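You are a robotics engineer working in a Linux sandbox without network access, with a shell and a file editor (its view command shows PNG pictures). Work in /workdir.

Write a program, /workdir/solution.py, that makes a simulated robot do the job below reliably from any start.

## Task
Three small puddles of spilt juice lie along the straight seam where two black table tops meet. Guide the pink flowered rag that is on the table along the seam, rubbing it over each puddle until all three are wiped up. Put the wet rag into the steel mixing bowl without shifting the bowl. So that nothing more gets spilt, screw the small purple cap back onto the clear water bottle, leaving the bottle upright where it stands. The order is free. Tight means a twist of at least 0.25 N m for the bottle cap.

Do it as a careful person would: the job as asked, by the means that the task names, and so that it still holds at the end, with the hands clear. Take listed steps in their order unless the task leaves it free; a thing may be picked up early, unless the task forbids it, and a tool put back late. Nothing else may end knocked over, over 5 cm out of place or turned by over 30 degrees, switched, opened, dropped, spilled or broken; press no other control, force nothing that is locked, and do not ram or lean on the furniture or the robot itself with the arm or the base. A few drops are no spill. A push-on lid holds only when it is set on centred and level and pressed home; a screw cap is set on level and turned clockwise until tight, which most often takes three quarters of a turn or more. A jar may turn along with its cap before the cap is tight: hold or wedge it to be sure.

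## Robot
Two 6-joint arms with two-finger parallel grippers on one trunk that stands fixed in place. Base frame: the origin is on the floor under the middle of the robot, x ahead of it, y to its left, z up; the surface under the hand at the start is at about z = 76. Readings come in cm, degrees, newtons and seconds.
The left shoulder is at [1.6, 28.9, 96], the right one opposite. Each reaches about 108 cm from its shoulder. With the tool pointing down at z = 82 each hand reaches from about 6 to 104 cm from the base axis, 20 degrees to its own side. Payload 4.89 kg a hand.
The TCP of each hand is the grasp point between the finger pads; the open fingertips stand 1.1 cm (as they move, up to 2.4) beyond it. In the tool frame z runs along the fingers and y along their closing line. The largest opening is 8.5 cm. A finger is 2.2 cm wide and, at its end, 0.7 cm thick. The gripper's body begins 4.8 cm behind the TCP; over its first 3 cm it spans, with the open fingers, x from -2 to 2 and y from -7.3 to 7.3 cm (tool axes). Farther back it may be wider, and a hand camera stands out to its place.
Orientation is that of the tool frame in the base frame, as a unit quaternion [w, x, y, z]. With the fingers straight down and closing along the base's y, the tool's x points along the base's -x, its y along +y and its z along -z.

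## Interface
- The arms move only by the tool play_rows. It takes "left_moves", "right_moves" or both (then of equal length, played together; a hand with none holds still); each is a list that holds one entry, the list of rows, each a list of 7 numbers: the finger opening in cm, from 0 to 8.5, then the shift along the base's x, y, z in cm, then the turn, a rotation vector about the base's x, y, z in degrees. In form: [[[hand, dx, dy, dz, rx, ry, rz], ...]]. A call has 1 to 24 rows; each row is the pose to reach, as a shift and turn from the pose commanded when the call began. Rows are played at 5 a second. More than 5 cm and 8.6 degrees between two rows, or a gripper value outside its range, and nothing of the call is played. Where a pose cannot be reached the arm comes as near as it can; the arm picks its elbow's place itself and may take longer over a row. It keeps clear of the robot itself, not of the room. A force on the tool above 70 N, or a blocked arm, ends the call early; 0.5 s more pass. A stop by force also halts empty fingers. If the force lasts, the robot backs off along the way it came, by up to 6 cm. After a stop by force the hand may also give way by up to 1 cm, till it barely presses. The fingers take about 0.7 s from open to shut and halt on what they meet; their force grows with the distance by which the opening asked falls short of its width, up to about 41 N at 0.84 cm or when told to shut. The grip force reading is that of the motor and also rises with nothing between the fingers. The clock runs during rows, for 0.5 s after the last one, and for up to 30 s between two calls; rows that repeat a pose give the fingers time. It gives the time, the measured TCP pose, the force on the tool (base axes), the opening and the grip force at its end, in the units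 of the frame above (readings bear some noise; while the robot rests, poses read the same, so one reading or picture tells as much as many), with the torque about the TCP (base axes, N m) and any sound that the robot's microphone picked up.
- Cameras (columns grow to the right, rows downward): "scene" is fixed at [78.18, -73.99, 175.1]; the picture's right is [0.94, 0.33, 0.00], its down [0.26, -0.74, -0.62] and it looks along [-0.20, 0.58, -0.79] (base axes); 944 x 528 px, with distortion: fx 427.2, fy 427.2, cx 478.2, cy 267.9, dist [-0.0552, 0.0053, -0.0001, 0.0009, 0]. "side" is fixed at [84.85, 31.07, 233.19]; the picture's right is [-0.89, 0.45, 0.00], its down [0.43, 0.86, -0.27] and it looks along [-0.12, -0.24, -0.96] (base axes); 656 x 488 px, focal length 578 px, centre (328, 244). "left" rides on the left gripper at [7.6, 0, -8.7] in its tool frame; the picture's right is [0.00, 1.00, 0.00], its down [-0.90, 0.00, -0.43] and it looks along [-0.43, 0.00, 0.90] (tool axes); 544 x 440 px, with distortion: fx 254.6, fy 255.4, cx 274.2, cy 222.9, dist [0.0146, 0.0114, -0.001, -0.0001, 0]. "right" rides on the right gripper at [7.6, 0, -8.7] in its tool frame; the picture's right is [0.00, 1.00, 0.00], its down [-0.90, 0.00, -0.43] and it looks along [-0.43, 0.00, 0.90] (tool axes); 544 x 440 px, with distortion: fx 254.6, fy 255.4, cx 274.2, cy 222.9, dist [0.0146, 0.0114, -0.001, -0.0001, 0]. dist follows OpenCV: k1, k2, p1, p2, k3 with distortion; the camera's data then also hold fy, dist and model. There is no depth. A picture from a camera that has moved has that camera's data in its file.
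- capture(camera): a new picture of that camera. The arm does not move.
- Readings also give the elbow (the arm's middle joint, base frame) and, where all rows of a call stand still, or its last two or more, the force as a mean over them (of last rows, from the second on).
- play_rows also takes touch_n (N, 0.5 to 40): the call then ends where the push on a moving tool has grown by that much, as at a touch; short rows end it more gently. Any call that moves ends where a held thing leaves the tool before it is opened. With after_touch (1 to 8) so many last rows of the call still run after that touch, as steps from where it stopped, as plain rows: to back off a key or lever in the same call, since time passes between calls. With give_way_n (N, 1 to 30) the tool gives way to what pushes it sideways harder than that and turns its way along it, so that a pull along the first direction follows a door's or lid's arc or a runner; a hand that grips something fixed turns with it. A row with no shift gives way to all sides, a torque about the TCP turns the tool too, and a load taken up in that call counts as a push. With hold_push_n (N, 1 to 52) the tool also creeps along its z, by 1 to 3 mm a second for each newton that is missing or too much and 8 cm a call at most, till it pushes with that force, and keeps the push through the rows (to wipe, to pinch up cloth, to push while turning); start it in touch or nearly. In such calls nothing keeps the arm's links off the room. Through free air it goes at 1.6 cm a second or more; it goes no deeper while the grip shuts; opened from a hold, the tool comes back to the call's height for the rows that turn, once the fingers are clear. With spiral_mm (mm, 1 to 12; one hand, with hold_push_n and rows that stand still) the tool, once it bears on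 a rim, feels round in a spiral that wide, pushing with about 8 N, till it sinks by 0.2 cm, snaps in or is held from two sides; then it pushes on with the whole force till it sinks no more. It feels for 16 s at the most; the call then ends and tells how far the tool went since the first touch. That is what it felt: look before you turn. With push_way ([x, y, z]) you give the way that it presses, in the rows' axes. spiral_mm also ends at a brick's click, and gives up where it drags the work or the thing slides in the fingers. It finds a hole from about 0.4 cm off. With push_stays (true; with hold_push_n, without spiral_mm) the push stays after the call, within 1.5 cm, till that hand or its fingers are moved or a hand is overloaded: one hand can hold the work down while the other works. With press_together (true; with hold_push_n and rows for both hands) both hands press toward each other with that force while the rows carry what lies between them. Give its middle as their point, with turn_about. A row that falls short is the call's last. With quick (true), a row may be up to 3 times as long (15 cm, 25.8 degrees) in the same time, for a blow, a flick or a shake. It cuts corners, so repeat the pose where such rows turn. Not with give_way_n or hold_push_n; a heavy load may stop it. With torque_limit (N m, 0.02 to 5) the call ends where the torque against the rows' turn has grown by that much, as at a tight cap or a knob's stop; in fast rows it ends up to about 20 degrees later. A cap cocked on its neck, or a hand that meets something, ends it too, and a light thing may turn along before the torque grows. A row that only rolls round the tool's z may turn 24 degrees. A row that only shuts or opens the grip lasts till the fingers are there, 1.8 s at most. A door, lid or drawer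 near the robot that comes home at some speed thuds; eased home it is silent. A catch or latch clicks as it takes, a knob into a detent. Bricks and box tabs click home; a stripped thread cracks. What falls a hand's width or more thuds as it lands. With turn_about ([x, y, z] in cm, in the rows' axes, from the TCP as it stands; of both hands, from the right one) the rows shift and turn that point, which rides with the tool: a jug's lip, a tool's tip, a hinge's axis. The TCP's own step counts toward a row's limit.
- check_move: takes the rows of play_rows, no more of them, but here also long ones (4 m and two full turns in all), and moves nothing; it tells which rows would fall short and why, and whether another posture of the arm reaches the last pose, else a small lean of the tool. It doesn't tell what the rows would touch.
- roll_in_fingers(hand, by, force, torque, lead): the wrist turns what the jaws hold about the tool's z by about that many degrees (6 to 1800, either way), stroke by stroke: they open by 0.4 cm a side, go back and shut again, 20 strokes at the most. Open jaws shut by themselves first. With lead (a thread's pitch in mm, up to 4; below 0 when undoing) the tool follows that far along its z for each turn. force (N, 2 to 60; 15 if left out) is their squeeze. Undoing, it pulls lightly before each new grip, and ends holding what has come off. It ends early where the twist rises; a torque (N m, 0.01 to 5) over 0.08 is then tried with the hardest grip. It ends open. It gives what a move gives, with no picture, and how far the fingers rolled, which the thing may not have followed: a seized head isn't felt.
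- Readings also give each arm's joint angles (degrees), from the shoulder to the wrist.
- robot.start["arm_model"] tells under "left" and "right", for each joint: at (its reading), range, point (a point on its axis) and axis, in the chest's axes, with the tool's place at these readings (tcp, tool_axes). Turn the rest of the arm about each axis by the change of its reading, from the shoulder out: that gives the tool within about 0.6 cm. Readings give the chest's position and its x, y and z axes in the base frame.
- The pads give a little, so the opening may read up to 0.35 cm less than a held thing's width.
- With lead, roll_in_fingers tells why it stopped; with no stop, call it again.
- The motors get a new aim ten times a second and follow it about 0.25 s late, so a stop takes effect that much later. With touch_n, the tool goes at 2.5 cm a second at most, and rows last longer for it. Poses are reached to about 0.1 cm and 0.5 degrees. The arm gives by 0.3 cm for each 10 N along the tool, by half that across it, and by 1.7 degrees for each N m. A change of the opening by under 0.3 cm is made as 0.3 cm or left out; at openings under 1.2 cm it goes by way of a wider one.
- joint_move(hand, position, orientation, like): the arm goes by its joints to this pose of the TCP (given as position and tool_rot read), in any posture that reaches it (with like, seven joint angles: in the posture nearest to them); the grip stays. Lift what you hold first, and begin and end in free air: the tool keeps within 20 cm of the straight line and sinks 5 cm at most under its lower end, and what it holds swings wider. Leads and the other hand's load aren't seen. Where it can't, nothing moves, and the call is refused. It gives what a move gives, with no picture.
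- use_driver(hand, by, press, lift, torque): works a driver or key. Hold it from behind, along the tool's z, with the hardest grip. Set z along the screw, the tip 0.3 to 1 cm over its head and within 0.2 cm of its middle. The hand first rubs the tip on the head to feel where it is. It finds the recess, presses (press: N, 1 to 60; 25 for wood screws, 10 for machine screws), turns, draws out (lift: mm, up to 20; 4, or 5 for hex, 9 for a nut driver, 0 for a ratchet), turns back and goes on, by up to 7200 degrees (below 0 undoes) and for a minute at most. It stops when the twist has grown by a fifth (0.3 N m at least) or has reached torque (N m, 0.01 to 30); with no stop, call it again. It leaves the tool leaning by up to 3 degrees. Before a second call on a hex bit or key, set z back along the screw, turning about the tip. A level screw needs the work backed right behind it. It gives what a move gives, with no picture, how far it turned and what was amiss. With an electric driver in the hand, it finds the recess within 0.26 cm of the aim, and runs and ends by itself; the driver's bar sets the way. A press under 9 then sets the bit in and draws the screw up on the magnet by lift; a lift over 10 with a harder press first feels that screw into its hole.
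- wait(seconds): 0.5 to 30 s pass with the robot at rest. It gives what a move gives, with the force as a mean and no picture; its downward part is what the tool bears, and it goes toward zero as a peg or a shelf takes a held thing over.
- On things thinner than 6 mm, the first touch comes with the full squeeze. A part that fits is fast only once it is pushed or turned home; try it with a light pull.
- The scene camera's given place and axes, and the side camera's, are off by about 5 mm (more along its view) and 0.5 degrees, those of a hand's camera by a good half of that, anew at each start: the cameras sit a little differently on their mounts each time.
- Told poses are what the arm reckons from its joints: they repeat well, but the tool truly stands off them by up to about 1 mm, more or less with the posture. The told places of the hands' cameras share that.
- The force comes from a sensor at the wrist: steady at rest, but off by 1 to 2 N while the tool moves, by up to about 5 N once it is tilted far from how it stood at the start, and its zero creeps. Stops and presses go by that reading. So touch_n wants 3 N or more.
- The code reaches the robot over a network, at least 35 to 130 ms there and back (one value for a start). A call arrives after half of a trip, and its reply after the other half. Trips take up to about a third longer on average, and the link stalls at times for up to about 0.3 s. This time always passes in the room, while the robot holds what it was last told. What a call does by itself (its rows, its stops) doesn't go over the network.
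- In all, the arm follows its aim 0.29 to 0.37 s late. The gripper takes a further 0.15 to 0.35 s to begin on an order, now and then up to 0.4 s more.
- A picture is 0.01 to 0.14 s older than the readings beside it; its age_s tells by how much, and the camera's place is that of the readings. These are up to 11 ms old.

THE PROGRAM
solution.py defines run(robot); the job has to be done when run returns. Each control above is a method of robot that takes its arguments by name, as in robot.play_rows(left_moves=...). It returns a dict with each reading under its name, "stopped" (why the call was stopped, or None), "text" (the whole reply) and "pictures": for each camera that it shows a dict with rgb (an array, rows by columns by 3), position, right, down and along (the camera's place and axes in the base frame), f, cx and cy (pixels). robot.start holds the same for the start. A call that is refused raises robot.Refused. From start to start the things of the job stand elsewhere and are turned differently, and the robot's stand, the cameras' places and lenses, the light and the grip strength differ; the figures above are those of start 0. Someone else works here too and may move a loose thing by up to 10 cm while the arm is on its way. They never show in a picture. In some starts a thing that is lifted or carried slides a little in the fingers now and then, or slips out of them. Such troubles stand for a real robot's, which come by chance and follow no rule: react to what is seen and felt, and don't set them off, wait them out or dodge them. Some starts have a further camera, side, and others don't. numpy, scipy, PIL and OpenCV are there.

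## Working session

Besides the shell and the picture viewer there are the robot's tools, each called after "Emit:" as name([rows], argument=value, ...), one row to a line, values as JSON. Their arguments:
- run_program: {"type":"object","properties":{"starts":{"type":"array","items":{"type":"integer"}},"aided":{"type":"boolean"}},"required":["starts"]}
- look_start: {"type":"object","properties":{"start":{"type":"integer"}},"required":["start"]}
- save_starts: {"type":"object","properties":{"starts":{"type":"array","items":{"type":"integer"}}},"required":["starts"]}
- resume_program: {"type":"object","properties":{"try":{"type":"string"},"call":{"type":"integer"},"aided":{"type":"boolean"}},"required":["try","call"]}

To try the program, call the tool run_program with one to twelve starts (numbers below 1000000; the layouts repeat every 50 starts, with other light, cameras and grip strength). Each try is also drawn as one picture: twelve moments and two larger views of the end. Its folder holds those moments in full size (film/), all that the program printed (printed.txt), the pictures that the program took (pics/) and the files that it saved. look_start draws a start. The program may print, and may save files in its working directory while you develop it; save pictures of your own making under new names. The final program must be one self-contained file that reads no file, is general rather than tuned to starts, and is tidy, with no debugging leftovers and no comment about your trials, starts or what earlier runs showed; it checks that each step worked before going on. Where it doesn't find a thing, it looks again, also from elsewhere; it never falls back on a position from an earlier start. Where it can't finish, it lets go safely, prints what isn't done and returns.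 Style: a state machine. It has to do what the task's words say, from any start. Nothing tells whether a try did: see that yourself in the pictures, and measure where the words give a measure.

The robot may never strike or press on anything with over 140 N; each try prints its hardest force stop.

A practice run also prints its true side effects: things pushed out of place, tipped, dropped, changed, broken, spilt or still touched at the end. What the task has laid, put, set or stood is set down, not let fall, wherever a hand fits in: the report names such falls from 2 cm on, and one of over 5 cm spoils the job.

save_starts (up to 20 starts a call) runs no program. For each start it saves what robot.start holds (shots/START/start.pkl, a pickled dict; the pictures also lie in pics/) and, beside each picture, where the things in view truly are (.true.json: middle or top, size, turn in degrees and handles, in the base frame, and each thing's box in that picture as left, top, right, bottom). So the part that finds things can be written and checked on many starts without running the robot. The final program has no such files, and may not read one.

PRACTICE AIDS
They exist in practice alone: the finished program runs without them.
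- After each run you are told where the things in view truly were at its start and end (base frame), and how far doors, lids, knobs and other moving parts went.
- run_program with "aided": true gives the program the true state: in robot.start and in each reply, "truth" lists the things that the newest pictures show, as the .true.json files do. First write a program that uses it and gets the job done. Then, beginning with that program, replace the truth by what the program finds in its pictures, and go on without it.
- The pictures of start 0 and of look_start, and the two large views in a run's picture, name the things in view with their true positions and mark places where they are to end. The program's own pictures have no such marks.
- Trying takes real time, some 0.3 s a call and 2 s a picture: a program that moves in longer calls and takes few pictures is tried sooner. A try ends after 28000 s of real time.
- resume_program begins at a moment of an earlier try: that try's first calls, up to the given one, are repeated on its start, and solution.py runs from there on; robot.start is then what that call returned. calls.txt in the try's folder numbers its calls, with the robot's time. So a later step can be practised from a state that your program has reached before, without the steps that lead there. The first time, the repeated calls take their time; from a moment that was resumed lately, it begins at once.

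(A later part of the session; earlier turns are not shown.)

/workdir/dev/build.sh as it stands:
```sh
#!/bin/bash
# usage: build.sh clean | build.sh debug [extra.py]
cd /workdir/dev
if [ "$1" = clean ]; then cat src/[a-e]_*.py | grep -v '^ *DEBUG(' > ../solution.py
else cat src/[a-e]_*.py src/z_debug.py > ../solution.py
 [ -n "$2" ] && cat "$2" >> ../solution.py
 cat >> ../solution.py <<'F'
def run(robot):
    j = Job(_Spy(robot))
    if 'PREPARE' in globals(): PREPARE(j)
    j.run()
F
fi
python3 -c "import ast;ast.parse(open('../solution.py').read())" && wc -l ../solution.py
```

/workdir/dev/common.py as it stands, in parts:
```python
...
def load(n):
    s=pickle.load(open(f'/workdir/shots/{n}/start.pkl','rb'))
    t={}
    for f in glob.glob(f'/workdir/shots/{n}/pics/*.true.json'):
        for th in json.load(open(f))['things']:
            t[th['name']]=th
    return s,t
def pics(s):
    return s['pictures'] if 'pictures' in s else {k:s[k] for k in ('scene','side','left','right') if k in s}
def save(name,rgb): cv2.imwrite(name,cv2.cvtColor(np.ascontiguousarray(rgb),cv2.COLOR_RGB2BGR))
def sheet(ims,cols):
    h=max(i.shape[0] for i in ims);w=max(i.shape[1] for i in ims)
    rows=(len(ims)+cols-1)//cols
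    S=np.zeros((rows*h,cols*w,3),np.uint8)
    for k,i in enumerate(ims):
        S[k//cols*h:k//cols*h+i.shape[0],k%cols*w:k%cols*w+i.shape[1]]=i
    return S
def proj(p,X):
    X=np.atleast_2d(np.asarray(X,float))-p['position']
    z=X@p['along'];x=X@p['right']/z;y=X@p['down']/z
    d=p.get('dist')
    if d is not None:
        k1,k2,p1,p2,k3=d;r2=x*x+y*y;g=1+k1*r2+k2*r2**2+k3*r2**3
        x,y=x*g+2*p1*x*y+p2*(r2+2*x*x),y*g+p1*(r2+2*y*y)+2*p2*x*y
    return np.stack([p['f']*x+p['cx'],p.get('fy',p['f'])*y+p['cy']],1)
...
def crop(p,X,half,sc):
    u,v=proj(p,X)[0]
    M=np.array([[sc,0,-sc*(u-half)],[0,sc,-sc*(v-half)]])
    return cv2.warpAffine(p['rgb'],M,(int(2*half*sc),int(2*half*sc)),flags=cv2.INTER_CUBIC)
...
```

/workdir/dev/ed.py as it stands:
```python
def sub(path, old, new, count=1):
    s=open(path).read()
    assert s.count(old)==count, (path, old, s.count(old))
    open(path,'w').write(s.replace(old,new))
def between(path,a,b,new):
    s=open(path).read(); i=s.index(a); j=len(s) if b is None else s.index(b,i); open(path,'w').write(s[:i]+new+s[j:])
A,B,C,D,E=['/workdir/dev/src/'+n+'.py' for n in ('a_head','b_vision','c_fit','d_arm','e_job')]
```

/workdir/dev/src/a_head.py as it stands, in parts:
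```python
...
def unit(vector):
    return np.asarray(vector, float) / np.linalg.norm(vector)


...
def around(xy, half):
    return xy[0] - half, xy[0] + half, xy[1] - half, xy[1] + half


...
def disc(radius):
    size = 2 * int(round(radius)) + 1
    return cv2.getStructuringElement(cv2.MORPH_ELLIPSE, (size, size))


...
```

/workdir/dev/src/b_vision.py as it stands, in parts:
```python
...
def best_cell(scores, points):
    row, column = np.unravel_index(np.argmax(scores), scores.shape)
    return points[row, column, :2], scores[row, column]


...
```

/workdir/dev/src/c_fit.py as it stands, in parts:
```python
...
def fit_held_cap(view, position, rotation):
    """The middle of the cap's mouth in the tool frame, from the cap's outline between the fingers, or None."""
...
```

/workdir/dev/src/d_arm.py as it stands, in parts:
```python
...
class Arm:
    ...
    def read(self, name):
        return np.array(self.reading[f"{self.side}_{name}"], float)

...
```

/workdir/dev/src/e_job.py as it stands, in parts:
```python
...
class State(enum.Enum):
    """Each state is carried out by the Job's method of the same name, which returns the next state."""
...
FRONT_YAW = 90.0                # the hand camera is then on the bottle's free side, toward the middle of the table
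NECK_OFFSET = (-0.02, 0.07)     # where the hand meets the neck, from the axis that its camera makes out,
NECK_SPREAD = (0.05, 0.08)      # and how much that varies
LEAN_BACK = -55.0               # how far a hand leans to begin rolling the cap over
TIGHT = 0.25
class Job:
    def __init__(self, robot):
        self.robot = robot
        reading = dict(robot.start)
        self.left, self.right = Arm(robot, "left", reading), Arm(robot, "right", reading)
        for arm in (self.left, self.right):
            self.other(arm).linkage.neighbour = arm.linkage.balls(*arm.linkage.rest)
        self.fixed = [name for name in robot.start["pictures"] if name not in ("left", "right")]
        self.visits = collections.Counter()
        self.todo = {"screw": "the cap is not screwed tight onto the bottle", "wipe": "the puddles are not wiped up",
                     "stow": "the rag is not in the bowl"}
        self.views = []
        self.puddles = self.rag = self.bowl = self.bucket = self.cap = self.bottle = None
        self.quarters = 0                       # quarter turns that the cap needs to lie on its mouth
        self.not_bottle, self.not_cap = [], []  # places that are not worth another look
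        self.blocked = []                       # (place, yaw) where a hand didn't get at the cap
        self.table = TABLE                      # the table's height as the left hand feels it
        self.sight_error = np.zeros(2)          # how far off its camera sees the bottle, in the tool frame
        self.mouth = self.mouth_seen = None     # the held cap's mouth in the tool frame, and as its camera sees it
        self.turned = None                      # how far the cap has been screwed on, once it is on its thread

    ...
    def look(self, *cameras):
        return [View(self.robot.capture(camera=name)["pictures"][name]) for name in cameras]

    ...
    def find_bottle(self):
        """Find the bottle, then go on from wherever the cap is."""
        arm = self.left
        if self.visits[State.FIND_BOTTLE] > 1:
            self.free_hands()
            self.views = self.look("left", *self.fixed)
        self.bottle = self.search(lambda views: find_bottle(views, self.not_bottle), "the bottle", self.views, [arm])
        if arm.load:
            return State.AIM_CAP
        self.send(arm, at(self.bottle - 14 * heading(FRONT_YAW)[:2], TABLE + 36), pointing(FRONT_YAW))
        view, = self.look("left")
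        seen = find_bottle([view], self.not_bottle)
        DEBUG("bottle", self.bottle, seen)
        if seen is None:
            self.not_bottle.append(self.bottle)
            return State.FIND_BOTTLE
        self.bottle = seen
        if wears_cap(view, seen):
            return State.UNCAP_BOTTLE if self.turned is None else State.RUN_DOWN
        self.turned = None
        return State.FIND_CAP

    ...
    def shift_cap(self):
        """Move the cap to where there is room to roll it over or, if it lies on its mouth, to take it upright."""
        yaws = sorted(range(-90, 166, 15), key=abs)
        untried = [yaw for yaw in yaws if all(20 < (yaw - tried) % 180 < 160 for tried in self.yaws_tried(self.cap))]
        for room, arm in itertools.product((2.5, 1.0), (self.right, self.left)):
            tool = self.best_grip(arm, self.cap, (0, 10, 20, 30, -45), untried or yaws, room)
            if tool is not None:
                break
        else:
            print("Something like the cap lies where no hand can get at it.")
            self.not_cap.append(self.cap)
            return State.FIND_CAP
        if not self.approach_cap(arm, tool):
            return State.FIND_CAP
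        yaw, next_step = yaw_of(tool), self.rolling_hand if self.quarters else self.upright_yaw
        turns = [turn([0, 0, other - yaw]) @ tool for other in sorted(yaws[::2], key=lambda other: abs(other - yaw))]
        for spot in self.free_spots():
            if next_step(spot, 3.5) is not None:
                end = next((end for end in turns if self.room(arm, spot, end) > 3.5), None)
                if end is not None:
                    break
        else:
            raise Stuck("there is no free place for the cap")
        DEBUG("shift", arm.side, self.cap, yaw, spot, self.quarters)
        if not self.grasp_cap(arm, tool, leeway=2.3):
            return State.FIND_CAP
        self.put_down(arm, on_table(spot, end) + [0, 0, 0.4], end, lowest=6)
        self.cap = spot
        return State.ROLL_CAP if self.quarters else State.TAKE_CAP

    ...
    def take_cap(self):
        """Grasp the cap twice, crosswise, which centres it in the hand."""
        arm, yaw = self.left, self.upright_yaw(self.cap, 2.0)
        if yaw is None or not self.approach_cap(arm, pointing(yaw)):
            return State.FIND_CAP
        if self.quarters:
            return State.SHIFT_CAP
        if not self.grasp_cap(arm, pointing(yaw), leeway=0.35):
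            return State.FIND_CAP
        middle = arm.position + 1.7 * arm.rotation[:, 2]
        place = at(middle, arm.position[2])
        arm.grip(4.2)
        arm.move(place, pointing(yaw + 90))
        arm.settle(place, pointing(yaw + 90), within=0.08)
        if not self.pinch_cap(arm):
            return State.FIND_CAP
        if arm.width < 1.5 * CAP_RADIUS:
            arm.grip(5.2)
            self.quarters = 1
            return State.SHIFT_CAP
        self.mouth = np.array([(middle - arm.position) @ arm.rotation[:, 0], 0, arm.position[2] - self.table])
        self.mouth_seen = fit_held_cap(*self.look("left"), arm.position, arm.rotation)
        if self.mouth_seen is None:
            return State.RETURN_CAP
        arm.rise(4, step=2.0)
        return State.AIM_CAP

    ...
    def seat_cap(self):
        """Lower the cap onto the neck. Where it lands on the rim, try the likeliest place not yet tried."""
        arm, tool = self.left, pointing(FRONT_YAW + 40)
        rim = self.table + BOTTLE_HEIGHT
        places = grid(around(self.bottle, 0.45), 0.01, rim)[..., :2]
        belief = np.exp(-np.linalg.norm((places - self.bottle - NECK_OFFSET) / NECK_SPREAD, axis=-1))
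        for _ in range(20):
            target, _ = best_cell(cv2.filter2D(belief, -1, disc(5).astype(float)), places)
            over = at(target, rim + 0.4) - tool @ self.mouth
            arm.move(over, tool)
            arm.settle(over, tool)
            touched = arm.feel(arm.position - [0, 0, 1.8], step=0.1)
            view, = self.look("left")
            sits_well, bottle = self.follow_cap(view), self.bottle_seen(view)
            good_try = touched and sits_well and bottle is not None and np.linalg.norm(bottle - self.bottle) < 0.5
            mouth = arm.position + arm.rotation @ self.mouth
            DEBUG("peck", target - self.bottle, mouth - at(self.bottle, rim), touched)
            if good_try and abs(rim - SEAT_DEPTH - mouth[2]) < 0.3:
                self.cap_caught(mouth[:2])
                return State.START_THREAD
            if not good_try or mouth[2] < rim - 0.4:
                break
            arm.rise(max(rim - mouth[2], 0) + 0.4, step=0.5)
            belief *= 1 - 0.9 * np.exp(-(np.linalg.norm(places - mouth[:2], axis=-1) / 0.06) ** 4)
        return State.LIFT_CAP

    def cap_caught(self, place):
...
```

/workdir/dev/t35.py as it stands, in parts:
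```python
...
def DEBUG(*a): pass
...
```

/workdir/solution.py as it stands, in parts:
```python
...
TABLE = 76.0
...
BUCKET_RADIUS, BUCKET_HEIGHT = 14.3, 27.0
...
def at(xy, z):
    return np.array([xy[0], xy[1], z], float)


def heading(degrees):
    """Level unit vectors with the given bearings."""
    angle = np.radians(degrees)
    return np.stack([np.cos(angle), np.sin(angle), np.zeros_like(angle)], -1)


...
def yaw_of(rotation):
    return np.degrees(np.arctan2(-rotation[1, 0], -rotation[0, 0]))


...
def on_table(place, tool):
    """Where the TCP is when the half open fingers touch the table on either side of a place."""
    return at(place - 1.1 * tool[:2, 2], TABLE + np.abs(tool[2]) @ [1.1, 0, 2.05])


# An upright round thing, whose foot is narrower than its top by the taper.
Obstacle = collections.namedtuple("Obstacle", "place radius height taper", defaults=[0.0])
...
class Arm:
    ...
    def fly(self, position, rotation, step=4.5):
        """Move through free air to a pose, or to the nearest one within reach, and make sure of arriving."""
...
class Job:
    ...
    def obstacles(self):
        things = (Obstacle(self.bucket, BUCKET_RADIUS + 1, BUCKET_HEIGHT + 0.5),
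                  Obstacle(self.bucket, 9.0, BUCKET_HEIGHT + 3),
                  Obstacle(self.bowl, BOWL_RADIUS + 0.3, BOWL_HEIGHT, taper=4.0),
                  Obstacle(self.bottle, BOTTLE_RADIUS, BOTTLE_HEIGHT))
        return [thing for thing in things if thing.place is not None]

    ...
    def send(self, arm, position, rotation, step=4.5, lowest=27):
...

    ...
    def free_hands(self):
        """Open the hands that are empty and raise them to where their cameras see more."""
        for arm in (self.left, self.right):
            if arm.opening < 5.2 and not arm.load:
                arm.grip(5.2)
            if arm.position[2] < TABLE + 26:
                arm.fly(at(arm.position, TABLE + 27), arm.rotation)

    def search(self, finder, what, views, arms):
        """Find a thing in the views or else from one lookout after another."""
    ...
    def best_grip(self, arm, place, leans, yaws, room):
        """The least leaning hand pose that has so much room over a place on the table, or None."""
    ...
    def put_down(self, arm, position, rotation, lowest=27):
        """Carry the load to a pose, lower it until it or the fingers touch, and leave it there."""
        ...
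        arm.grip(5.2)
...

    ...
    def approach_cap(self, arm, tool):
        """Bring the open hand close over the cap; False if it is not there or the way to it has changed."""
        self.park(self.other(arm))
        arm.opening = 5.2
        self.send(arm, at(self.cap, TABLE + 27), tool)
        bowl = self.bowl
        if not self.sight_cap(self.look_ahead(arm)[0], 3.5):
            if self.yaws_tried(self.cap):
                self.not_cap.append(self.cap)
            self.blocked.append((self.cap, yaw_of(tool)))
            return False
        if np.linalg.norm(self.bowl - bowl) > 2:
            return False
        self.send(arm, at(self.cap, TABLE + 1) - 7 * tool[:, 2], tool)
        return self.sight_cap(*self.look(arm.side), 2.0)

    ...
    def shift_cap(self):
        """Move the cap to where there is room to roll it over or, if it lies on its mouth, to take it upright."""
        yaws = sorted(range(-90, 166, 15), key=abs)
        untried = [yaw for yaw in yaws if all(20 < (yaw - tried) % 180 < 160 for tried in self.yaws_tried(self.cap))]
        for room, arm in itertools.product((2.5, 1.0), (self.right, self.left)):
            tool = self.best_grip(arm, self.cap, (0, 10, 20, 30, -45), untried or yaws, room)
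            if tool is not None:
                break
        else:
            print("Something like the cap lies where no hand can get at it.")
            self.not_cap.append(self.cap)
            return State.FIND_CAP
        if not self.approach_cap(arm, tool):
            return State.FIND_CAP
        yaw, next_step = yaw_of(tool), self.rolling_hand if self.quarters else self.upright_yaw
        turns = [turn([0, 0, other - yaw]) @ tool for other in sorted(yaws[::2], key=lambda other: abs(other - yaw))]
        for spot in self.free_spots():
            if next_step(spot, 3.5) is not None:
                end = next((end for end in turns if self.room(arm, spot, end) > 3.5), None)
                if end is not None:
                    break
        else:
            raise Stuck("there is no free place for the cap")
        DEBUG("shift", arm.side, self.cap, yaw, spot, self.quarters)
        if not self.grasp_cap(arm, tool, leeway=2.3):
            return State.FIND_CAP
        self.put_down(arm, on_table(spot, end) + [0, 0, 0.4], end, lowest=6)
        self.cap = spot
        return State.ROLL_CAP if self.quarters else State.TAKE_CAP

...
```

```bash
cd /workdir/dev; cat > t40.py <<'E'
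import re,glob,sys,numpy as np
num=lambda s:[float(x) for x in re.findall(r'-?\d+\.?\d*(?:e-?\d+)?',s)]
yaw=np.radians(130); X=np.array([-np.cos(yaw),-np.sin(yaw)]); Y=np.array([-np.sin(yaw),np.cos(yaw)])
for f in sorted(glob.glob('/workdir/runs/0*/log.txt')):
    r=int(f.split('/')[3][:3])
    if r<int(sys.argv[1]): continue
    L=open(f).read().split('\n')
    if any('FORCED bad' in l for l in L): continue
    first=None;n=0;held=None
    for l in L:
        if l.startswith('===== take_cap'): first=None;n=0
        if l.startswith('held [') and 'None' not in l:
            v=np.array(num(l)).reshape(-1,3)
            if len(v)!=3: continue
            if first is None: first=v; seen=[]
            held=v; seen.append(v[0])
        if l.startswith('peck'):
            n+=1; v=num(l)
            if v[4]<-0.5 and first is not None:
                o=np.array(v[2:4])-[-0.02,0.07]
                print(f.split('/')[3].ljust(12),'n',str(n).rjust(2),'off tool x %.2f y %.2f'%(o@X,o@Y),'z %.2f'%v[4],' seen0',first[1].round(2),' dseen',(np.median(seen,0)-first[1]).round(2),' dmouth',(held[2]-first[2]).round(2)); n=0
E
python3 t40.py 20
```

```text
023_start10  n  3 off tool x 0.05 y 0.08 z -0.76  seen0 [-0.18  0.17  2.93]  dseen [-0.08 -0.04  0.07]  dmouth [0. 0. 0.]
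023_start13  n  1 off tool x 0.00 y 0.01 z -0.83  seen0 [-0.39  0.31  2.71]  dseen [-0.07  0.03 -0.34]  dmouth [-0.06  0.   -0.31]
023_start14  n  1 off tool x 0.02 y 0.02 z -0.76  seen0 [0.34 0.12 1.81]  dseen [-0.01  0.08  0.08]  dmouth [0. 0. 0.]
023_start15  n  6 off tool x -0.05 y -0.04 z -0.88  seen0 [0.1  0.14 1.86]  dseen [-0.09  0.1   0.08]  dmouth [-0.08  0.    0.1 ]
023_start17  n  3 off tool x 0.06 y 0.02 z -0.76  seen0 [-0.14 -0.02  3.01]  dseen [0.05 0.11 0.03]  dmouth [0.11 0.   0.01]
023_start19  n  1 off tool x -0.00 y -0.06 z -0.85  seen0 [-0.13  0.    2.35]  dseen [-0.15 -0.01 -0.36]  dmouth [-0.17  0.   -0.36]
023_start4   n  2 off tool x -0.00 y -0.02 z -0.81  seen0 [-0.51  0.17  3.17]  dseen [-0.13 -0.09  0.04]  dmouth [-0.13  0.    0.04]
023_start49  n  5 off tool x 0.07 y 0.10 z -0.80  seen0 [-0.15  0.08  2.95]  dseen [ 0.04 -0.02  0.06]  dmouth [0.01 0.   0.06]
023_start5   n  1 off tool x 0.02 y 0.01 z -0.75  seen0 [-0.46  0.13  3.16]  dseen [0.03 0.08 0.02]  dmouth [0. 0. 0.]
023_start7   n  1 off tool x -0.04 y -0.07 z -0.75  seen0 [0.16 0.03 2.64]  dseen [-0.14  0.13  0.13]  dmouth [0. 0. 0.]
023_start9   n  1 off tool x -0.19 y 0.03 z -0.90  seen0 [-0.26  0.32  2.28]  dseen [-0.12  0.05  0.1 ]  dmouth [0. 0. 0.]
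032_start16  n  1 off tool x -0.03 y 0.05 z -0.86  seen0 [ 0.39 -0.16  2.02]  dseen [0.03 0.   0.16]  dmouth [0.08 0.   0.11]
032_start31  n  1 off tool x 0.01 y -0.00 z -0.77  seen0 [-0.56 -0.2   3.12]  dseen [ 0.02  0.15 -0.76]  dmouth [ 0.06  0.   -0.82]
032_start34  n  1 off tool x -0.05 y 0.06 z -0.73  seen0 [-0.33  0.08  2.73]  dseen [-0.04  0.12  0.03]  dmouth [0. 0. 0.]
032_start35  n  2 off tool x 0.02 y 0.01 z -0.87  seen0 [-0.17  0.04  3.06]  dseen [0.06 0.1  0.09]  dmouth [0.06 0.   0.09]
036_start42  n  3 off tool x 0.05 y 0.03 z -0.83  seen0 [-0.34  0.01  2.64]  dseen [-0.02  0.03 -0.18]  dmouth [ 0.05  0.   -0.24]
036_start43  n  5 off tool x 0.15 y 0.02 z -0.75  seen0 [-0.08  0.05  2.63]  dseen [ 0.03 -0.17  0.04]  dmouth [0.03 0.   0.03]
036_start44  n  1 off tool x 0.05 y 0.06 z -0.81  seen0 [-0.25 -0.25  3.15]  dseen [0.04 0.15 0.01]  dmouth [0. 0. 0.]
036_start46  n  1 off tool x 0.02 y 0.04 z -0.85  seen0 [-0.16 -0.27  2.39]  dseen [-0.12  0.    0.05]  dmouth [-0.12  0.    0.05]
036_start47  n  1 off tool x 0.05 y -0.03 z -0.71  seen0 [-0.29  0.1   2.74]  dseen [-0.08 -0.08  0.12]  dmouth [0. 0. 0.]
036_start48  n  1 off tool x 0.02 y 0.02 z -0.75  seen0 [-0.12 -0.11  2.55]  dseen [-0.06  0.03  0.03]  dmouth [0. 0. 0.]
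037_start42  n  3 off tool x 0.04 y 0.08 z -0.87  seen0 [-0.38  0.03  2.64]  dseen [ 0.01  0.   -0.15]  dmouth [ 0.03  0.   -0.15]
037_start43  n  4 off tool x 0.11 y 0.07 z -0.74  seen0 [-0.05  0.04  2.61]  dseen [ 0.   -0.16  0.06]  dmouth [0.07 0.   0.04]
037_start44  n  1 off tool x -0.02 y 0.04 z -0.80  seen0 [-0.29 -0.25  3.12]  dseen [0.08 0.15 0.02]  dmouth [0.1  0.   0.02]
037_start46  n  1 off tool x 0.01 y 0.05 z -0.81  seen0 [-0.17 -0.24  2.44]  dseen [-0.08 -0.04 -0.09]  dmouth [-0.1  0.  -0.1]
037_start47  n  3 off tool x -0.02 y 0.03 z -0.74  seen0 [-0.25  0.1   2.76]  dseen [-0.14 -0.04  0.21]  dmouth [0. 0. 0.]
037_start48  n  2 off tool x -0.09 y -0.03 z -0.83  seen0 [-0.02 -0.19  2.52]  dseen [-0.12  0.09  0.1 ]  dmouth [-0.11  0.    0.1 ]
038_start43  n  6 off tool x 0.07 y 0.15 z -0.74  seen0 [-0.09  0.03  2.62]  dseen [-0.01 -0.15 -0.  ]  dmouth [0. 0. 0.]
038_start47  n  1 off tool x 0.07 y 0.02 z -0.74  seen0 [-0.26  0.09  2.76]  dseen [-0.12 -0.07  0.1 ]  dmouth [0. 0. 0.]
040_start50  n  5 off tool x 0.09 y -0.04 z -0.78  seen0 [-0.1  -0.14  2.52]  dseen [ 0.05 -0.05  0.01]  dmouth [0.09 0.   0.02]
040_start51  n  5 off tool x 0.12 y 0.06 z -0.76  seen0 [-0.1   0.04  2.75]  dseen [ 0.01 -0.07  0.14]  dmouth [0.08 0.   0.03]
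040_start53  n  2 off tool x 0.13 y 0.12 z -0.74  seen0 [-0.25  0.22  2.49]  dseen [-0.05 -0.14  0.06]  dmouth [0. 0. 0.]
040_start54  n  1 off tool x 0.03 y -0.01 z -0.76  seen0 [0.16 0.07 2.85]  dseen [-0.09  0.07  0.12]  dmouth [0. 0. 0.]
040_start55  n 18 off tool x 0.19 y 0.13 z -0.81  seen0 [-0.03 -0.09  2.4 ]  dseen [ 0.09 -0.11  0.08]  dmouth [0.14 0.   0.06]
040_start56  n  1 off tool x -0.03 y 0.06 z -0.68  seen0 [-0.04  0.16  2.08]  dseen [-0.1  -0.05  0.04]  dmouth [-0.04  0.   -0.08]
040_start57  n  2 off tool x 0.04 y 0.04 z -0.89  seen0 [-0.22 -0.37  2.78]  dseen [-0.02  0.04  0.12]  dmouth [0.   0.   0.12]
040_start58  n  2 off tool x -0.00 y -0.07 z -0.75  seen0 [0.08 0.23 3.02]  dseen [-0.17  0.08  0.04]  dmouth [-0.17  0.    0.01]
040_start59  n  1 off tool x -0.04 y 0.06 z -0.81  seen0 [-0.19 -0.01  2.94]  dseen [-0.14 -0.05  0.04]  dmouth [-0.13  0.    0.06]
040_start60  n  1 off tool x 0.00 y 0.04 z -0.76  seen0 [-0.05 -0.02  2.63]  dseen [0.03 0.04 0.02]  dmouth [0. 0. 0.]
040_start61  n  2 off tool x 0.07 y 0.03 z -0.74  seen0 [ 0.07 -0.08  2.48]  dseen [0.12 0.07 0.09]  dmouth [ 0.16  0.   -0.  ]
```

```bash
cd /workdir/dev; cat > t41.py <<'E'
import re,glob,sys,numpy as np
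from scipy.optimize import minimize
num=lambda s:[float(x) for x in re.findall(r'-?\d+\.?\d*(?:e-?\d+)?',s)]
yaw=np.radians(130); X=np.array([-np.cos(yaw),-np.sin(yaw)])
S=[]
for f in sorted(glob.glob('/workdir/runs/0*/log.txt')):
    r=int(f.split('/')[3][:3])
    L=open(f).read().split('\n')
    if r<20 or any('FORCED bad' in l for l in L): continue
    first=None; P=[]
    for l in L:
        if l.startswith('===== take_cap'): first=None;P=[]
        if l.startswith('held [') and 'None' not in l:
            v=np.array(num(l)).reshape(-1,3)
            if len(v)!=3: continue
            if first is None: first=v
            held=v
        if l.startswith('peck') and first is not None:
            v=num(l); sl=(held[0]-first[1])*[1,0,1]
            P.append((np.array(v[2:4])-X*(held[2]-first[2])[0],sl,v[4]<-0.5))
            if v[4]<-0.5: S.append(P); P=[]
print(len(S),'series')
g=np.stack(np.meshgrid(np.arange(-.4,.4,.01),np.arange(-.4,.45,.01)),-1)
def nll(p,rule):
    mu,s,r=p[:2],abs(p[2:4]),p[4]
    pri=np.exp(-0.5*(((g-mu)/s)**2).sum(-1)); pri/=pri.sum(); t=0
    for P in S:
        b=pri.copy()
        for q,sl,ok in P:
            h=1/(1+np.exp((np.linalg.norm(g-(q+X*sl[0]*rule(np.linalg.norm(sl))),axis=-1)-r)/0.015)); h=0.005+0.99*h
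            b=b*(h if ok else 1-h)
        t-=np.log(b.sum())
    return t
for name,rule in (('none',lambda s:0),('all',lambda s:1),('half',lambda s:.5),('quartic',lambda s:s**4/(s**4+.25**4))):
    o=minimize(nll,[0,.03,.05,.08,.1],args=(rule,),method='Nelder-Mead',options=dict(xatol=.002,fatol=.02))
    print(name,o.x.round(3),round(o.fun,1))
E
python3 t41.py
```

```text
40 series
none [-0.021 -0.014  0.035  0.094  0.153] 50.3
all [-0.017 -0.204  0.089  0.552  0.32 ] 61.0
half [-0.026  0.012  0.006  0.085  0.123] 53.6
quartic [-0.006  0.007 -0.     0.088  0.136] 52.2/workdir/dev/t41.py:26: RuntimeWarning: invalid value encountered in divide
  pri=np.exp(-0.5*(((g-mu)/s)**2).sum(-1)); pri/=pri.sum(); t=0
```

```bash
cd /workdir/dev; cat common.py | head -70; ls ../runs/040_start52/pics | sed -n '18,40p' | tr '\n' ' '
```

```text
import pickle, json, glob, numpy as np, cv2, os
def load(n):
    s=pickle.load(open(f'/workdir/shots/{n}/start.pkl','rb'))
    t={}
    for f in glob.glob(f'/workdir/shots/{n}/pics/*.true.json'):
        for th in json.load(open(f))['things']:
            t[th['name']]=th
    return s,t
def pics(s):
    return s['pictures'] if 'pictures' in s else {k:s[k] for k in ('scene','side','left','right') if k in s}
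def save(name,rgb): cv2.imwrite(name,cv2.cvtColor(np.ascontiguousarray(rgb),cv2.COLOR_RGB2BGR))
def sheet(ims,cols):
    h=max(i.shape[0] for i in ims);w=max(i.shape[1] for i in ims)
    rows=(len(ims)+cols-1)//cols
    S=np.zeros((rows*h,cols*w,3),np.uint8)
    for k,i in enumerate(ims):
        S[k//cols*h:k//cols*h+i.shape[0],k%cols*w:k%cols*w+i.shape[1]]=i
    return S
def proj(p,X):
    X=np.atleast_2d(np.asarray(X,float))-p['position']
    z=X@p['along'];x=X@p['right']/z;y=X@p['down']/z
    d=p.get('dist')
    if d is not None:
        k1,k2,p1,p2,k3=d;r2=x*x+y*y;g=1+k1*r2+k2*r2**2+k3*r2**3
        x,y=x*g+2*p1*x*y+p2*(r2+2*x*x),y*g+p1*(r2+2*y*y)+2*p2*x*y
    return np.stack([p['f']*x+p['cx'],p.get('fy',p['f'])*y+p['cy']],1)
def ray(p,uv):
    uv=np.atleast_2d(np.asarray(uv,float))
    K=np.array([[p['f'],0,p['cx']],[0,p.get('fy',p['f']),p['cy']],[0,0,1]])
    d=np.array(p.get('dist',np.zeros(5)),float)
    n=cv2.undistortPoints(uv.reshape(-1,1,2),K,d).reshape(-1,2)
    r=n[:,:1]*np.array(p['right'])+n[:,1:]*np.array(p['down'])+np.array(p['along'])
    return r/np.linalg.norm(r,axis=1,keepdims=True)
def onz(p,uv,z):
    r=ray(p,uv);return p['position']+r*((z-p['position'][2])/r[:,2])[:,None]
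def crop(p,X,half,sc):
    u,v=proj(p,X)[0]
    M=np.array([[sc,0,-sc*(u-half)],[0,sc,-sc*(v-half)]])
    return cv2.warpAffine(p['rgb'],M,(int(2*half*sc),int(2*half*sc)),flags=cv2.INTER_CUBIC)
def tri(obs):
    A=np.zeros((3,3));b=np.zeros(3)
    for o,r in obs:
        M=np.eye(3)-np.outer(r,r);A+=M;b+=M@o
    return np.linalg.solve(A,b)
def loadpic(path):
    p=json.load(open(path[:-4]+'.json'))
    for k in('position','right','down','along'):p[k]=np.array(p[k],float)
    p['rgb']=cv2.cvtColor(cv2.imread(path),cv2.COLOR_BGR2RGB);p['name']=os.path.basename(path)[:-4];return p
def runpics(run,cam='*'):
    return [loadpic(f) for f in sorted(glob.glob(f'/workdir/runs/{run}/pics/*_{cam}.png'))]
def lab(p,sc=1):
    im=cv2.resize(p['rgb'],None,fx=sc,fy=sc,interpolation=cv2.INTER_AREA if sc<1 else cv2.INTER_CUBIC).copy()
    cv2.putText(im,p['name'],(5,15),0,0.5,(255,255,0));return im
def ortho(p,x0,x1,y0,y1,res,z=76.):
    xs=np.arange(x0,x1,res);ys=np.arange(y0,y1,res)
    G=np.stack(np.meshgrid(xs,ys[::-1]),-1).reshape(-1,2)
    uv=proj(p,np.c_[G,np.full(len(G),z)]).reshape(len(ys),len(xs),2).astype(np.float32)
    return cv2.remap(p['rgb'],uv[...,0],uv[...,1],cv2.INTER_CUBIC)
008_left.png 010_right.json 010_right.png 011_scene.json 011_scene.png 012_side.json 012_side.png 016_right.json 016_right.png 017_scene.json 017_scene.png 020_right.json 020_right.png 034_left.json 034_left.png 035_scene.json 035_scene.png 036_side.json 036_side.png 038_left.json 038_left.png 039_left.json 039_left.png 
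```

```bash
cd /workdir/dev; python3 - <<'E'
from ed import *
sub(E,'''NECK_OFFSET = (-0.02, 0.07)     # where the hand meets the neck, from the axis that its camera makes out,
NECK_SPREAD = (0.05, 0.08)      # and how much that varies
''','''NECK_SPREAD = (0.05, 0.09)      # how far the neck may be from the axis that the hand camera makes out
NECK_PLAY = 0.11                # how far off centre the cap still slips over it
''')
sub(E,'''        self.mouth = self.mouth_seen = None     # the held cap's mouth in the tool frame, and as its camera sees it
''','''        self.mouth = None                       # the held cap's mouth in the tool frame
        self.taken = None                       # that mouth when the cap was taken: as felt, and as seen
''')
sub(E,'''        self.mouth_seen = fit_held_cap(*self.look("left"), arm.position, arm.rotation)
        if self.mouth_seen is None:
            return State.RETURN_CAP
''','''        seen = fit_held_cap(*self.look("left"), arm.position, arm.rotation)
        if seen is None:
            return State.RETURN_CAP
        self.taken = self.mouth, seen
''')
sub(E,'''        arm = self.left
        seen = fit_held_cap(view, arm.position, arm.rotation)
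        DEBUG("held", seen, self.mouth_seen, self.mouth)
        if seen is None:
            return False
        slide = (seen - self.mouth_seen) * [1, 0, 1]
        sight = unit(seen - (view.origin - arm.position) @ arm.rotation)
        if np.linalg.norm(slide) > 0.28 or np.linalg.norm(np.cross(slide, sight)) > 0.06:
            self.mouth, self.mouth_seen = self.mouth + slide, seen
''','''        seen = fit_held_cap(view, self.left.position, self.left.rotation)
        DEBUG("held", seen, self.taken[1], self.mouth)
        if seen is None:
            return False
        slide = (seen - self.taken[1]) * [1, 0, 1]
        doubt = 1 / (1 + (np.linalg.norm(slide) / 0.25) ** 4)   # a change of light mimics a small slide
        self.mouth = self.taken[0] + (1 - doubt) * slide
''')
sub(E,'''        belief = np.exp(-np.linalg.norm((places - self.bottle - NECK_OFFSET) / NECK_SPREAD, axis=-1))
        for _ in range(20):
            target, _ = best_cell(cv2.filter2D(belief, -1, disc(5).astype(float)), places)
''','''        belief = np.exp(-np.linalg.norm((places - self.bottle) / NECK_SPREAD, axis=-1))
        for _ in range(20):
            target, _ = best_cell(cv2.filter2D(belief, -1, disc(NECK_PLAY / 0.01).astype(float)), places)
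''')
sub(E,'''            if not good_try or mouth[2] < rim - 0.4:
                break
''','''            if not good_try or mouth[2] < rim - 0.4:
                return State.LIFT_CAP
''')
sub(E,'''axis=-1) / 0.06) ** 4)
        return State.LIFT_CAP
''','''axis=-1) / NECK_PLAY) ** 4)
        return State.RETURN_CAP
''')
sub(E,"around(self.bottle, 0.45), 0.01","around(self.bottle, 0.6), 0.01")
E
cat > t42.py <<'E'
from common import *
ims=[]
for n in (0,2,4,7):
    s,t=load(n); b=t.get('red bucket') or t['bucket lid']; print({k:v for k,v in b.items() if k in('name','centre','middle','size','top')})
    c=np.array(b.get('centre',b.get('middle')))[:2]; p=pics(s)['scene']; sc=4; half=60
    u,v=proj(p,[*c,89])[0]; im=crop(p,[*c,89],half,sc)
    for r,h in ((11.1,0),(12.2,12),(13.3,24),(14.3,26)):
        a=np.radians(np.arange(0,360,6)); q=(proj(p,np.c_[c[0]+r*np.cos(a),c[1]+r*np.sin(a),76+h+0*a])-[u-half,v-half])*sc
        for x,y in q: cv2.circle(im,(int(x),int(y)),1,(0,255,0),-1)
    ims.append(im)
save('o42.png',sheet(ims,2))
E
python3 t42.py
```

```text
{'name': 'bucket lid', 'centre': [55.6, 45.3, 103.8], 'size': [28.6, 28.6, 4.3]}
{'name': 'bucket lid', 'centre': [55.6, 50.3, 103.8], 'size': [28.6, 28.6, 4.3]}
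{'name': 'bucket lid', 'centre': [55.6, 50.3, 103.8], 'size': [28.6, 28.6, 4.3]}
{'name': 'bucket lid', 'centre': [55.6, 55.3, 103.8], 'size': [28.6, 28.6, 4.3]}
```

View /workdir/dev/o42.png

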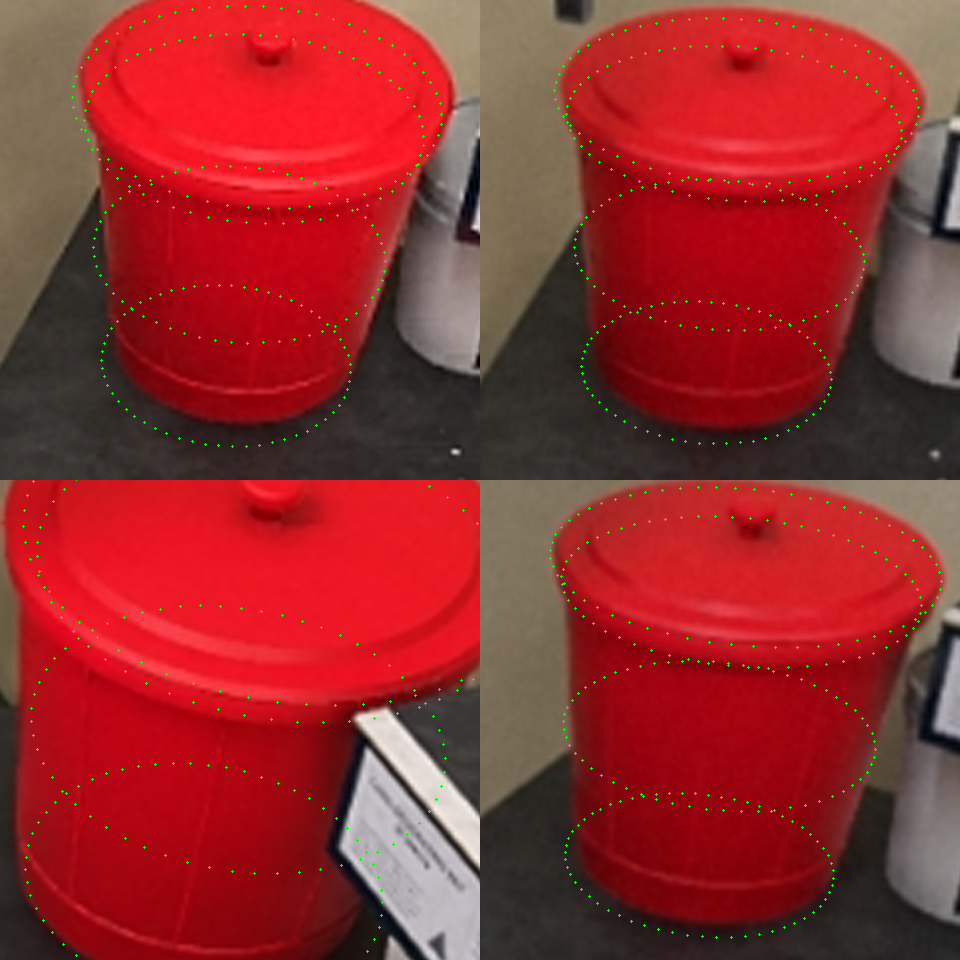

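```bash
cd /workdir/dev; cat > t43.py <<'E'
import re,glob,numpy as np,ast
for f in sorted(glob.glob('/workdir/runs/0*/log.txt')):
    L=open(f).read().split('\n'); last={}; touched=set(); st=''
    for l in L:
        if l.startswith('====='): st=l[6:]
        if l.startswith('table felt') or 'FORCED DROP' in l: touched.add('bottle cap')
        if 'hold_push_n' in l and ' r ' in l[:20]: touched.add('spare flower')
        if 'capture' in l:
            for n,c in re.findall(r"\('([a-z ]+)', (\[[^]]*\])",l):
                c=np.array(ast.literal_eval(c))
                if n in last and n not in touched and np.linalg.norm(c-last[n])>1.0: print(f.split('/')[3],st,n,last[n],c)
                last[n]=c
E
python3 t43.py | head -40
```

```text
012_start2 take_cap bottle cap [57.  22.  76.7] [ 46.6 -25.   76.7]
012_start2 aim_cap bottle cap [ 46.7 -24.6  76.7] [ 86.6  37.6 101.1]
012_start2 aim_cap bottle cap [ 86.6  37.6 101.1] [ 86.8  41.5 101.2]
012_start8 take_cap bottle cap [62.  27.  76.7] [ 51.1 -21.   76.7]
012_start8 aim_cap bottle cap [ 51.  -21.4  76.7] [ 92.6  41.9 101.2]
012_start8 aim_cap bottle cap [ 92.6  41.9 101.2] [ 92.4  46.1 101.1]
014_start0 take_cap bottle cap [57.  17.  76.7] [ 43.2 -27.   76.7]
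014_start0 aim_cap bottle cap [ 43.3 -27.5  76.7] [ 87.4  32.5 101.8]
014_start0 aim_cap bottle cap [ 87.4  32.5 101.8] [ 87.7  36.5 102.1]
014_start16 take_cap bottle cap [57.  22.  76.7] [48.8 13.  76.7]
014_start16 aim_cap bottle cap [48.9 13.  76.7] [ 87.   37.  101.2]
014_start16 aim_cap bottle cap [ 87.   37.  101.2] [ 87.4  41.4 101.2]
014_start3 take_cap bottle cap [52.  17.  76.7] [ 38.4 -29.7  77.9]
014_start6 take_cap steel mixing [66.6  0.6 82.2] [66.9 -1.2 82.2]
014_start6 take_cap bottle cap [62.  22.  76.7] [ 48.9 -15.2  76.7]
014_start6 aim_cap bottle cap [ 48.8 -15.2  76.7] [ 92.   37.5 101.2]
014_start6 aim_cap bottle cap [ 92.   37.5 101.2] [ 92.1  41.4 101.2]
015_start0 take_cap bottle cap [57.  17.  76.7] [ 43.3 -27.   76.7]
015_start0 aim_cap bottle cap [ 43.4 -27.5  76.7] [ 87.5  32.5 101.1]
015_start0 aim_cap bottle cap [ 87.5  32.5 101.1] [ 87.8  36.6 101.2]
015_start0 seat_cap bottle cap [ 87.8  36.6 101.2] [ 87.1  36.2 100.2]
015_start11 take_cap bottle cap [57.  17.  76.7] [65.2  5.  76.7]
015_start11 aim_cap bottle cap [65.1  5.4 76.7] [ 86.5  32.6 101.2]
015_start11 aim_cap bottle cap [ 86.5  32.6 101.2] [ 86.8  36.5 101.2]
015_start11 seat_cap bottle cap [ 86.8  36.6 101.2] [87.2 36.  99.5]
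015_start12 take_cap bottle cap [62.  22.  76.7] [85.2  1.2 76.7]
015_start12 aim_cap bottle cap [85.   1.2 76.7] [ 92.5  37.  101.3]
015_start12 aim_cap bottle cap [ 92.5  37.  101.3] [ 92.3  41.2 101.2]
015_start12 seat_cap bottle cap [ 92.2  41.3 101.2] [ 92.1  41.2 100.2]
015_start15 take_cap bottle cap [62.  22.  76.7] [ 49.  -17.   76.7]
015_start15 aim_cap bottle cap [ 49.3 -17.1  76.7] [ 92.   37.6 101.2]
015_start15 aim_cap bottle cap [ 92.   37.6 101.2] [ 91.9  41.6 101.2]
015_start15 aim_cap bottle cap [ 92.1  41.7 101.2] [ 92.1  37.6 101.3]
015_start15 aim_cap bottle cap [ 92.1  37.6 101.3] [ 91.9  41.6 101.3]
015_start15 aim_cap bottle cap [ 92.2  41.7 101.2] [ 92.1  37.5 101.2]
015_start15 aim_cap bottle cap [ 92.1  37.5 101.2] [ 92.1  41.6 101.3]
015_start15 aim_cap bottle cap [ 92.2  41.6 101.2] [ 92.1  37.6 101.2]
015_start15 aim_cap bottle cap [ 92.1  37.6 101.2] [ 92.   41.6 101.2]
015_start15 aim_cap bottle cap [ 92.1  41.6 101.2] [ 92.1  37.5 101.2]
015_start15 aim_cap bottle cap [ 92.1  37.5 101.2] [ 92.   41.7 101.2]
```

```bash
cd /workdir/dev; python3 t43.py | grep -v -E "^01[0-9]_.*bottle cap" | head -30; echo; ls -d ../runs/0*/ | wc -l
```

```text
014_start6 take_cap steel mixing [66.6  0.6 82.2] [66.9 -1.2 82.2]
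015_start31 find_cap water bottle [92.2 36.1 87.8] [90.7 39.3 87.8]
015_start38 take_cap steel mixing [51.5  1.1 82.2] [54.6 -3.2 82.2]

128
```

```bash
cd /workdir/dev; cp -r src src_before_taper; python3 - <<'E'
from ed import *
sub(E,"Obstacle(self.bucket, BUCKET_RADIUS + 1, BUCKET_HEIGHT + 0.5),\n                  Obstacle(self.bucket, 9.0, BUCKET_HEIGHT + 3),",
      "Obstacle(self.bucket, BUCKET_RADIUS + 1, BUCKET_HEIGHT + 0.5, taper=6.5),\n                  Obstacle(self.bucket, 9.0, BUCKET_HEIGHT + 3),")
sub(E,"                arm.fly(at(arm.position, TABLE + 27), arm.rotation)\n\n    def search","                arm.fly(drawn_back(arm.position, arm.rotation, 27), arm.rotation)\n\n    def search")
sub(E,"        self.send(arm, at(self.cap, TABLE + 27), tool)\n        bowl = self.bowl","        self.send(arm, drawn_back(self.cap, tool, 27), tool)\n        bowl = self.bowl")
sub(E,"        self.send(arm, at(self.cap, TABLE + 1) - 7 * tool[:, 2], tool)\n","        arm.fly(at(self.cap, TABLE + 1) - 7 * tool[:, 2], tool)\n")
sub(E,"(0, 10, 20, 30, -45), untried","(0, 10, 20, 35, -45), untried")
sub(E,"        self.put_down(arm, on_table(spot, end) + [0, 0, 0.4], end, lowest=6)\n","        arm.fly(drawn_back(self.cap, tool, 6), tool, step=3.0)\n        self.put_down(arm, on_table(spot, end) + [0, 0, 0.4], end, lowest=6)\n")
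sub(D,'''# An upright round thing''','''def drawn_back(place, tool, height):
    """Where the TCP is at a height over a place, a leaning hand keeping back from whatever overhangs that place."""
    return at(place[:2] - 12 * tool[:2, 2], TABLE + height)


# An upright round thing''')
E
./build.sh debug; cat > t44.py <<'E'
import sys,types,itertools,numpy as np
from common import load
src=open('/workdir/solution.py').read().split('# ======== development footer')[0]
M=types.ModuleType('m'); M.DEBUG=lambda *a:None; exec(src,M.__dict__)
for n in (2,0,7,8):
    s,t=load(n); j=M.Job(types.SimpleNamespace(start=s))
    j.bucket=np.array(t['bucket lid']['centre'][:2]); j.bowl=np.array(t['steel mixing bowl']['centre'][:2]); j.bottle=np.array(t['water bottle']['centre'][:2])
    print('start',n,j.bucket,j.bowl)
    yaws=sorted(range(-90,166,15),key=abs)
    for r in (11.7,12.6,16):
        out=[]
        for a in (-150,-120,-90,-60,-30):
            cap=j.bucket+r*M.heading(a)[:2]
            for room,arm in itertools.product((2.5,1.0),(j.right,j.left)):
                tool=j.best_grip(arm,cap,(0,10,20,35,-45),yaws,room)
                if tool is not None: break
            out.append('%d: '%a+('none' if tool is None else '%s room%.1f yaw%.0f lean%.0f'%(arm.side[0],j.room(arm,cap,tool),M.yaw_of(tool),np.degrees(np.arcsin(tool[2,0])))))
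        print('  r',r,' | '.join(out))
E
time python3 t44.py
```

```text
1435 ../solution.py
start 2 [55.6 50.3] [63.2 -7.7]
  r 11.7 -150: none | -120: none | -90: none | -60: none | -30: none
  r 12.6 -150: r room1.9 yaw30 lean-35 | -120: r room1.9 yaw60 lean-35 | -90: r room1.6 yaw90 lean-35 | -60: r room1.2 yaw105 lean-35 | -30: none
  r 16 -150: r room2.6 yaw30 lean-20 | -120: r room2.6 yaw60 lean-20 | -90: r room2.6 yaw90 lean-20 | -60: r room2.5 yaw105 lean-20 | -30: none
start 0 [55.6 45.3] [ 60.2 -11.1]
  r 11.7 -150: none | -120: none | -90: none | -60: none | -30: none
  r 12.6 -150: r room1.9 yaw30 lean-35 | -120: r room1.9 yaw60 lean-35 | -90: r room1.6 yaw90 lean-35 | -60: r room1.9 yaw120 lean-35 | -30: none
  r 16 -150: r room2.6 yaw30 lean-20 | -120: r room2.6 yaw60 lean-20 | -90: r room2.6 yaw90 lean-20 | -60: r room2.6 yaw120 lean-20 | -30: r room1.0 yaw90 lean-35
start 7 [55.6 55.3] [57.1 -3.9]
  r 11.7 -150: none | -120: none | -90: none | -60: none | -30: none
  r 12.6 -150: r room1.9 yaw30 lean-35 | -120: r room1.9 yaw60 lean-35 | -90: r room1.9 yaw90 lean-35 | -60: none | -30: none
  r 16 -150: r room2.6 yaw30 lean-20 | -120: r room2.6 yaw60 lean-20 | -90: r room2.6 yaw90 lean-20 | -60: r room2.6 yaw90 lean-35 | -30: none
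start 8 [60.6 55.3] [64.7  0.1]
  r 11.7 -150: none | -120: none | -90: none | -60: none | -30: none
  r 12.6 -150: r room1.9 yaw30 lean-35 | -120: r room1.9 yaw60 lean-35 | -90: r room1.4 yaw90 lean-35 | -60: none | -30: none
  r 16 -150: r room2.6 yaw30 lean-20 | -120: r room2.6 yaw60 lean-20 | -90: r room2.6 yaw90 lean-20 | -60: none | -30: none
real	2m45.193s
user	2m44.506s
sys	0m0.129s
```

```bash
cd /workdir/dev; python3 - <<'E'
from ed import *
sub(E,"itertools.product((2.5, 1.0), (self.right, self.left))","itertools.product((2.5, 0.7), (self.right, self.left))")
E
cat x_roll.py; echo ------; cat x_drop.py; echo -----; cat x_caponly.py; ls -d ../runs/0[23]* | tr '\n' ' ' | sed 's#../runs/##g'; ./build.sh debug x_caponly.py
```

```text
Job.find_rag = lambda self: State.DONE
FORCE = [1]
_qt = quarter_turns
def quarter_turns(view, cap):
    return _qt(view, cap) or FORCE[0]
_roll = Job.roll_cap
def _roll2(self):
    r = _roll(self)
    FORCE[0] = 0
    return r
Job.roll_cap = _roll2
def _aim2(self):
    DEBUG('===== would aim'); self.look('left'); self.put_down(self.left, self.left.load.position, self.left.load.rotation, lowest=6); self.left.rise(15); self.look('left')
    return State.DONE
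Job.aim_cap = _aim2
------
Job.find_rag = lambda self: State.DONE
_aim = Job.aim_cap
def _aim2(self):
    if self.visits[State.AIM_CAP] <= DROPS:
        arm = self.left
        rng = np.random.default_rng(int(self.bowl[0] * 1000) + self.visits[State.AIM_CAP])
        arm.rise(rng.uniform(4, 16))
        arm.opening = 3.8; arm.load = None
        arm.play(rows=3); arm.grip(0)
        DEBUG('FORCED DROP from', arm.position)
        raise Slipped
    DEBUG('===== would aim'); self.left.rise(22); self.look('left'); self.put_down(self.left, self.left.load.position, self.left.load.rotation); self.left.rise(15); self.look('left')
    return State.DONE
Job.aim_cap = _aim2
DROPS = 3
-----
Job.find_rag = lambda self: State.DONE
020_start18 021_start18 022_start12 023_start10 023_start13 023_start14 023_start15 023_start17 023_start19 023_start31 023_start4 023_start49 023_start5 023_start7 023_start9 024_start20 024_start21 024_start22 024_start23 024_start24 024_start25 024_start27 024_start28 024_start29 024_start30 024_start32 024_start33 025_start20 026_start20 026_start21 026_start22 026_start23 026_start24 026_start25 026_start27 026_start28 027_start20 027_start22 028_start20 028_start22 029_start20 029_start22 029_start49 029_start6 030_start20 030_start22 030_start49 030_start6 031_start15 031_start28 031_start49 031_start6 032_start16 032_start31 032_start34 032_start35 033_start16 033_start36 033_start37 033_start39 033_start40 033_start41 034_start16 034_start39 034_start40 035_start40 036_start42 036_start43 036_start44 036_start45 036_start46 036_start47 036_start48 037_start42 037_start43 037_start44 037_start45 037_start46 037_start47 037_start48 037_start49 038_start43 038_start47 039_start40 039_start41 1436 ../solution.py
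```

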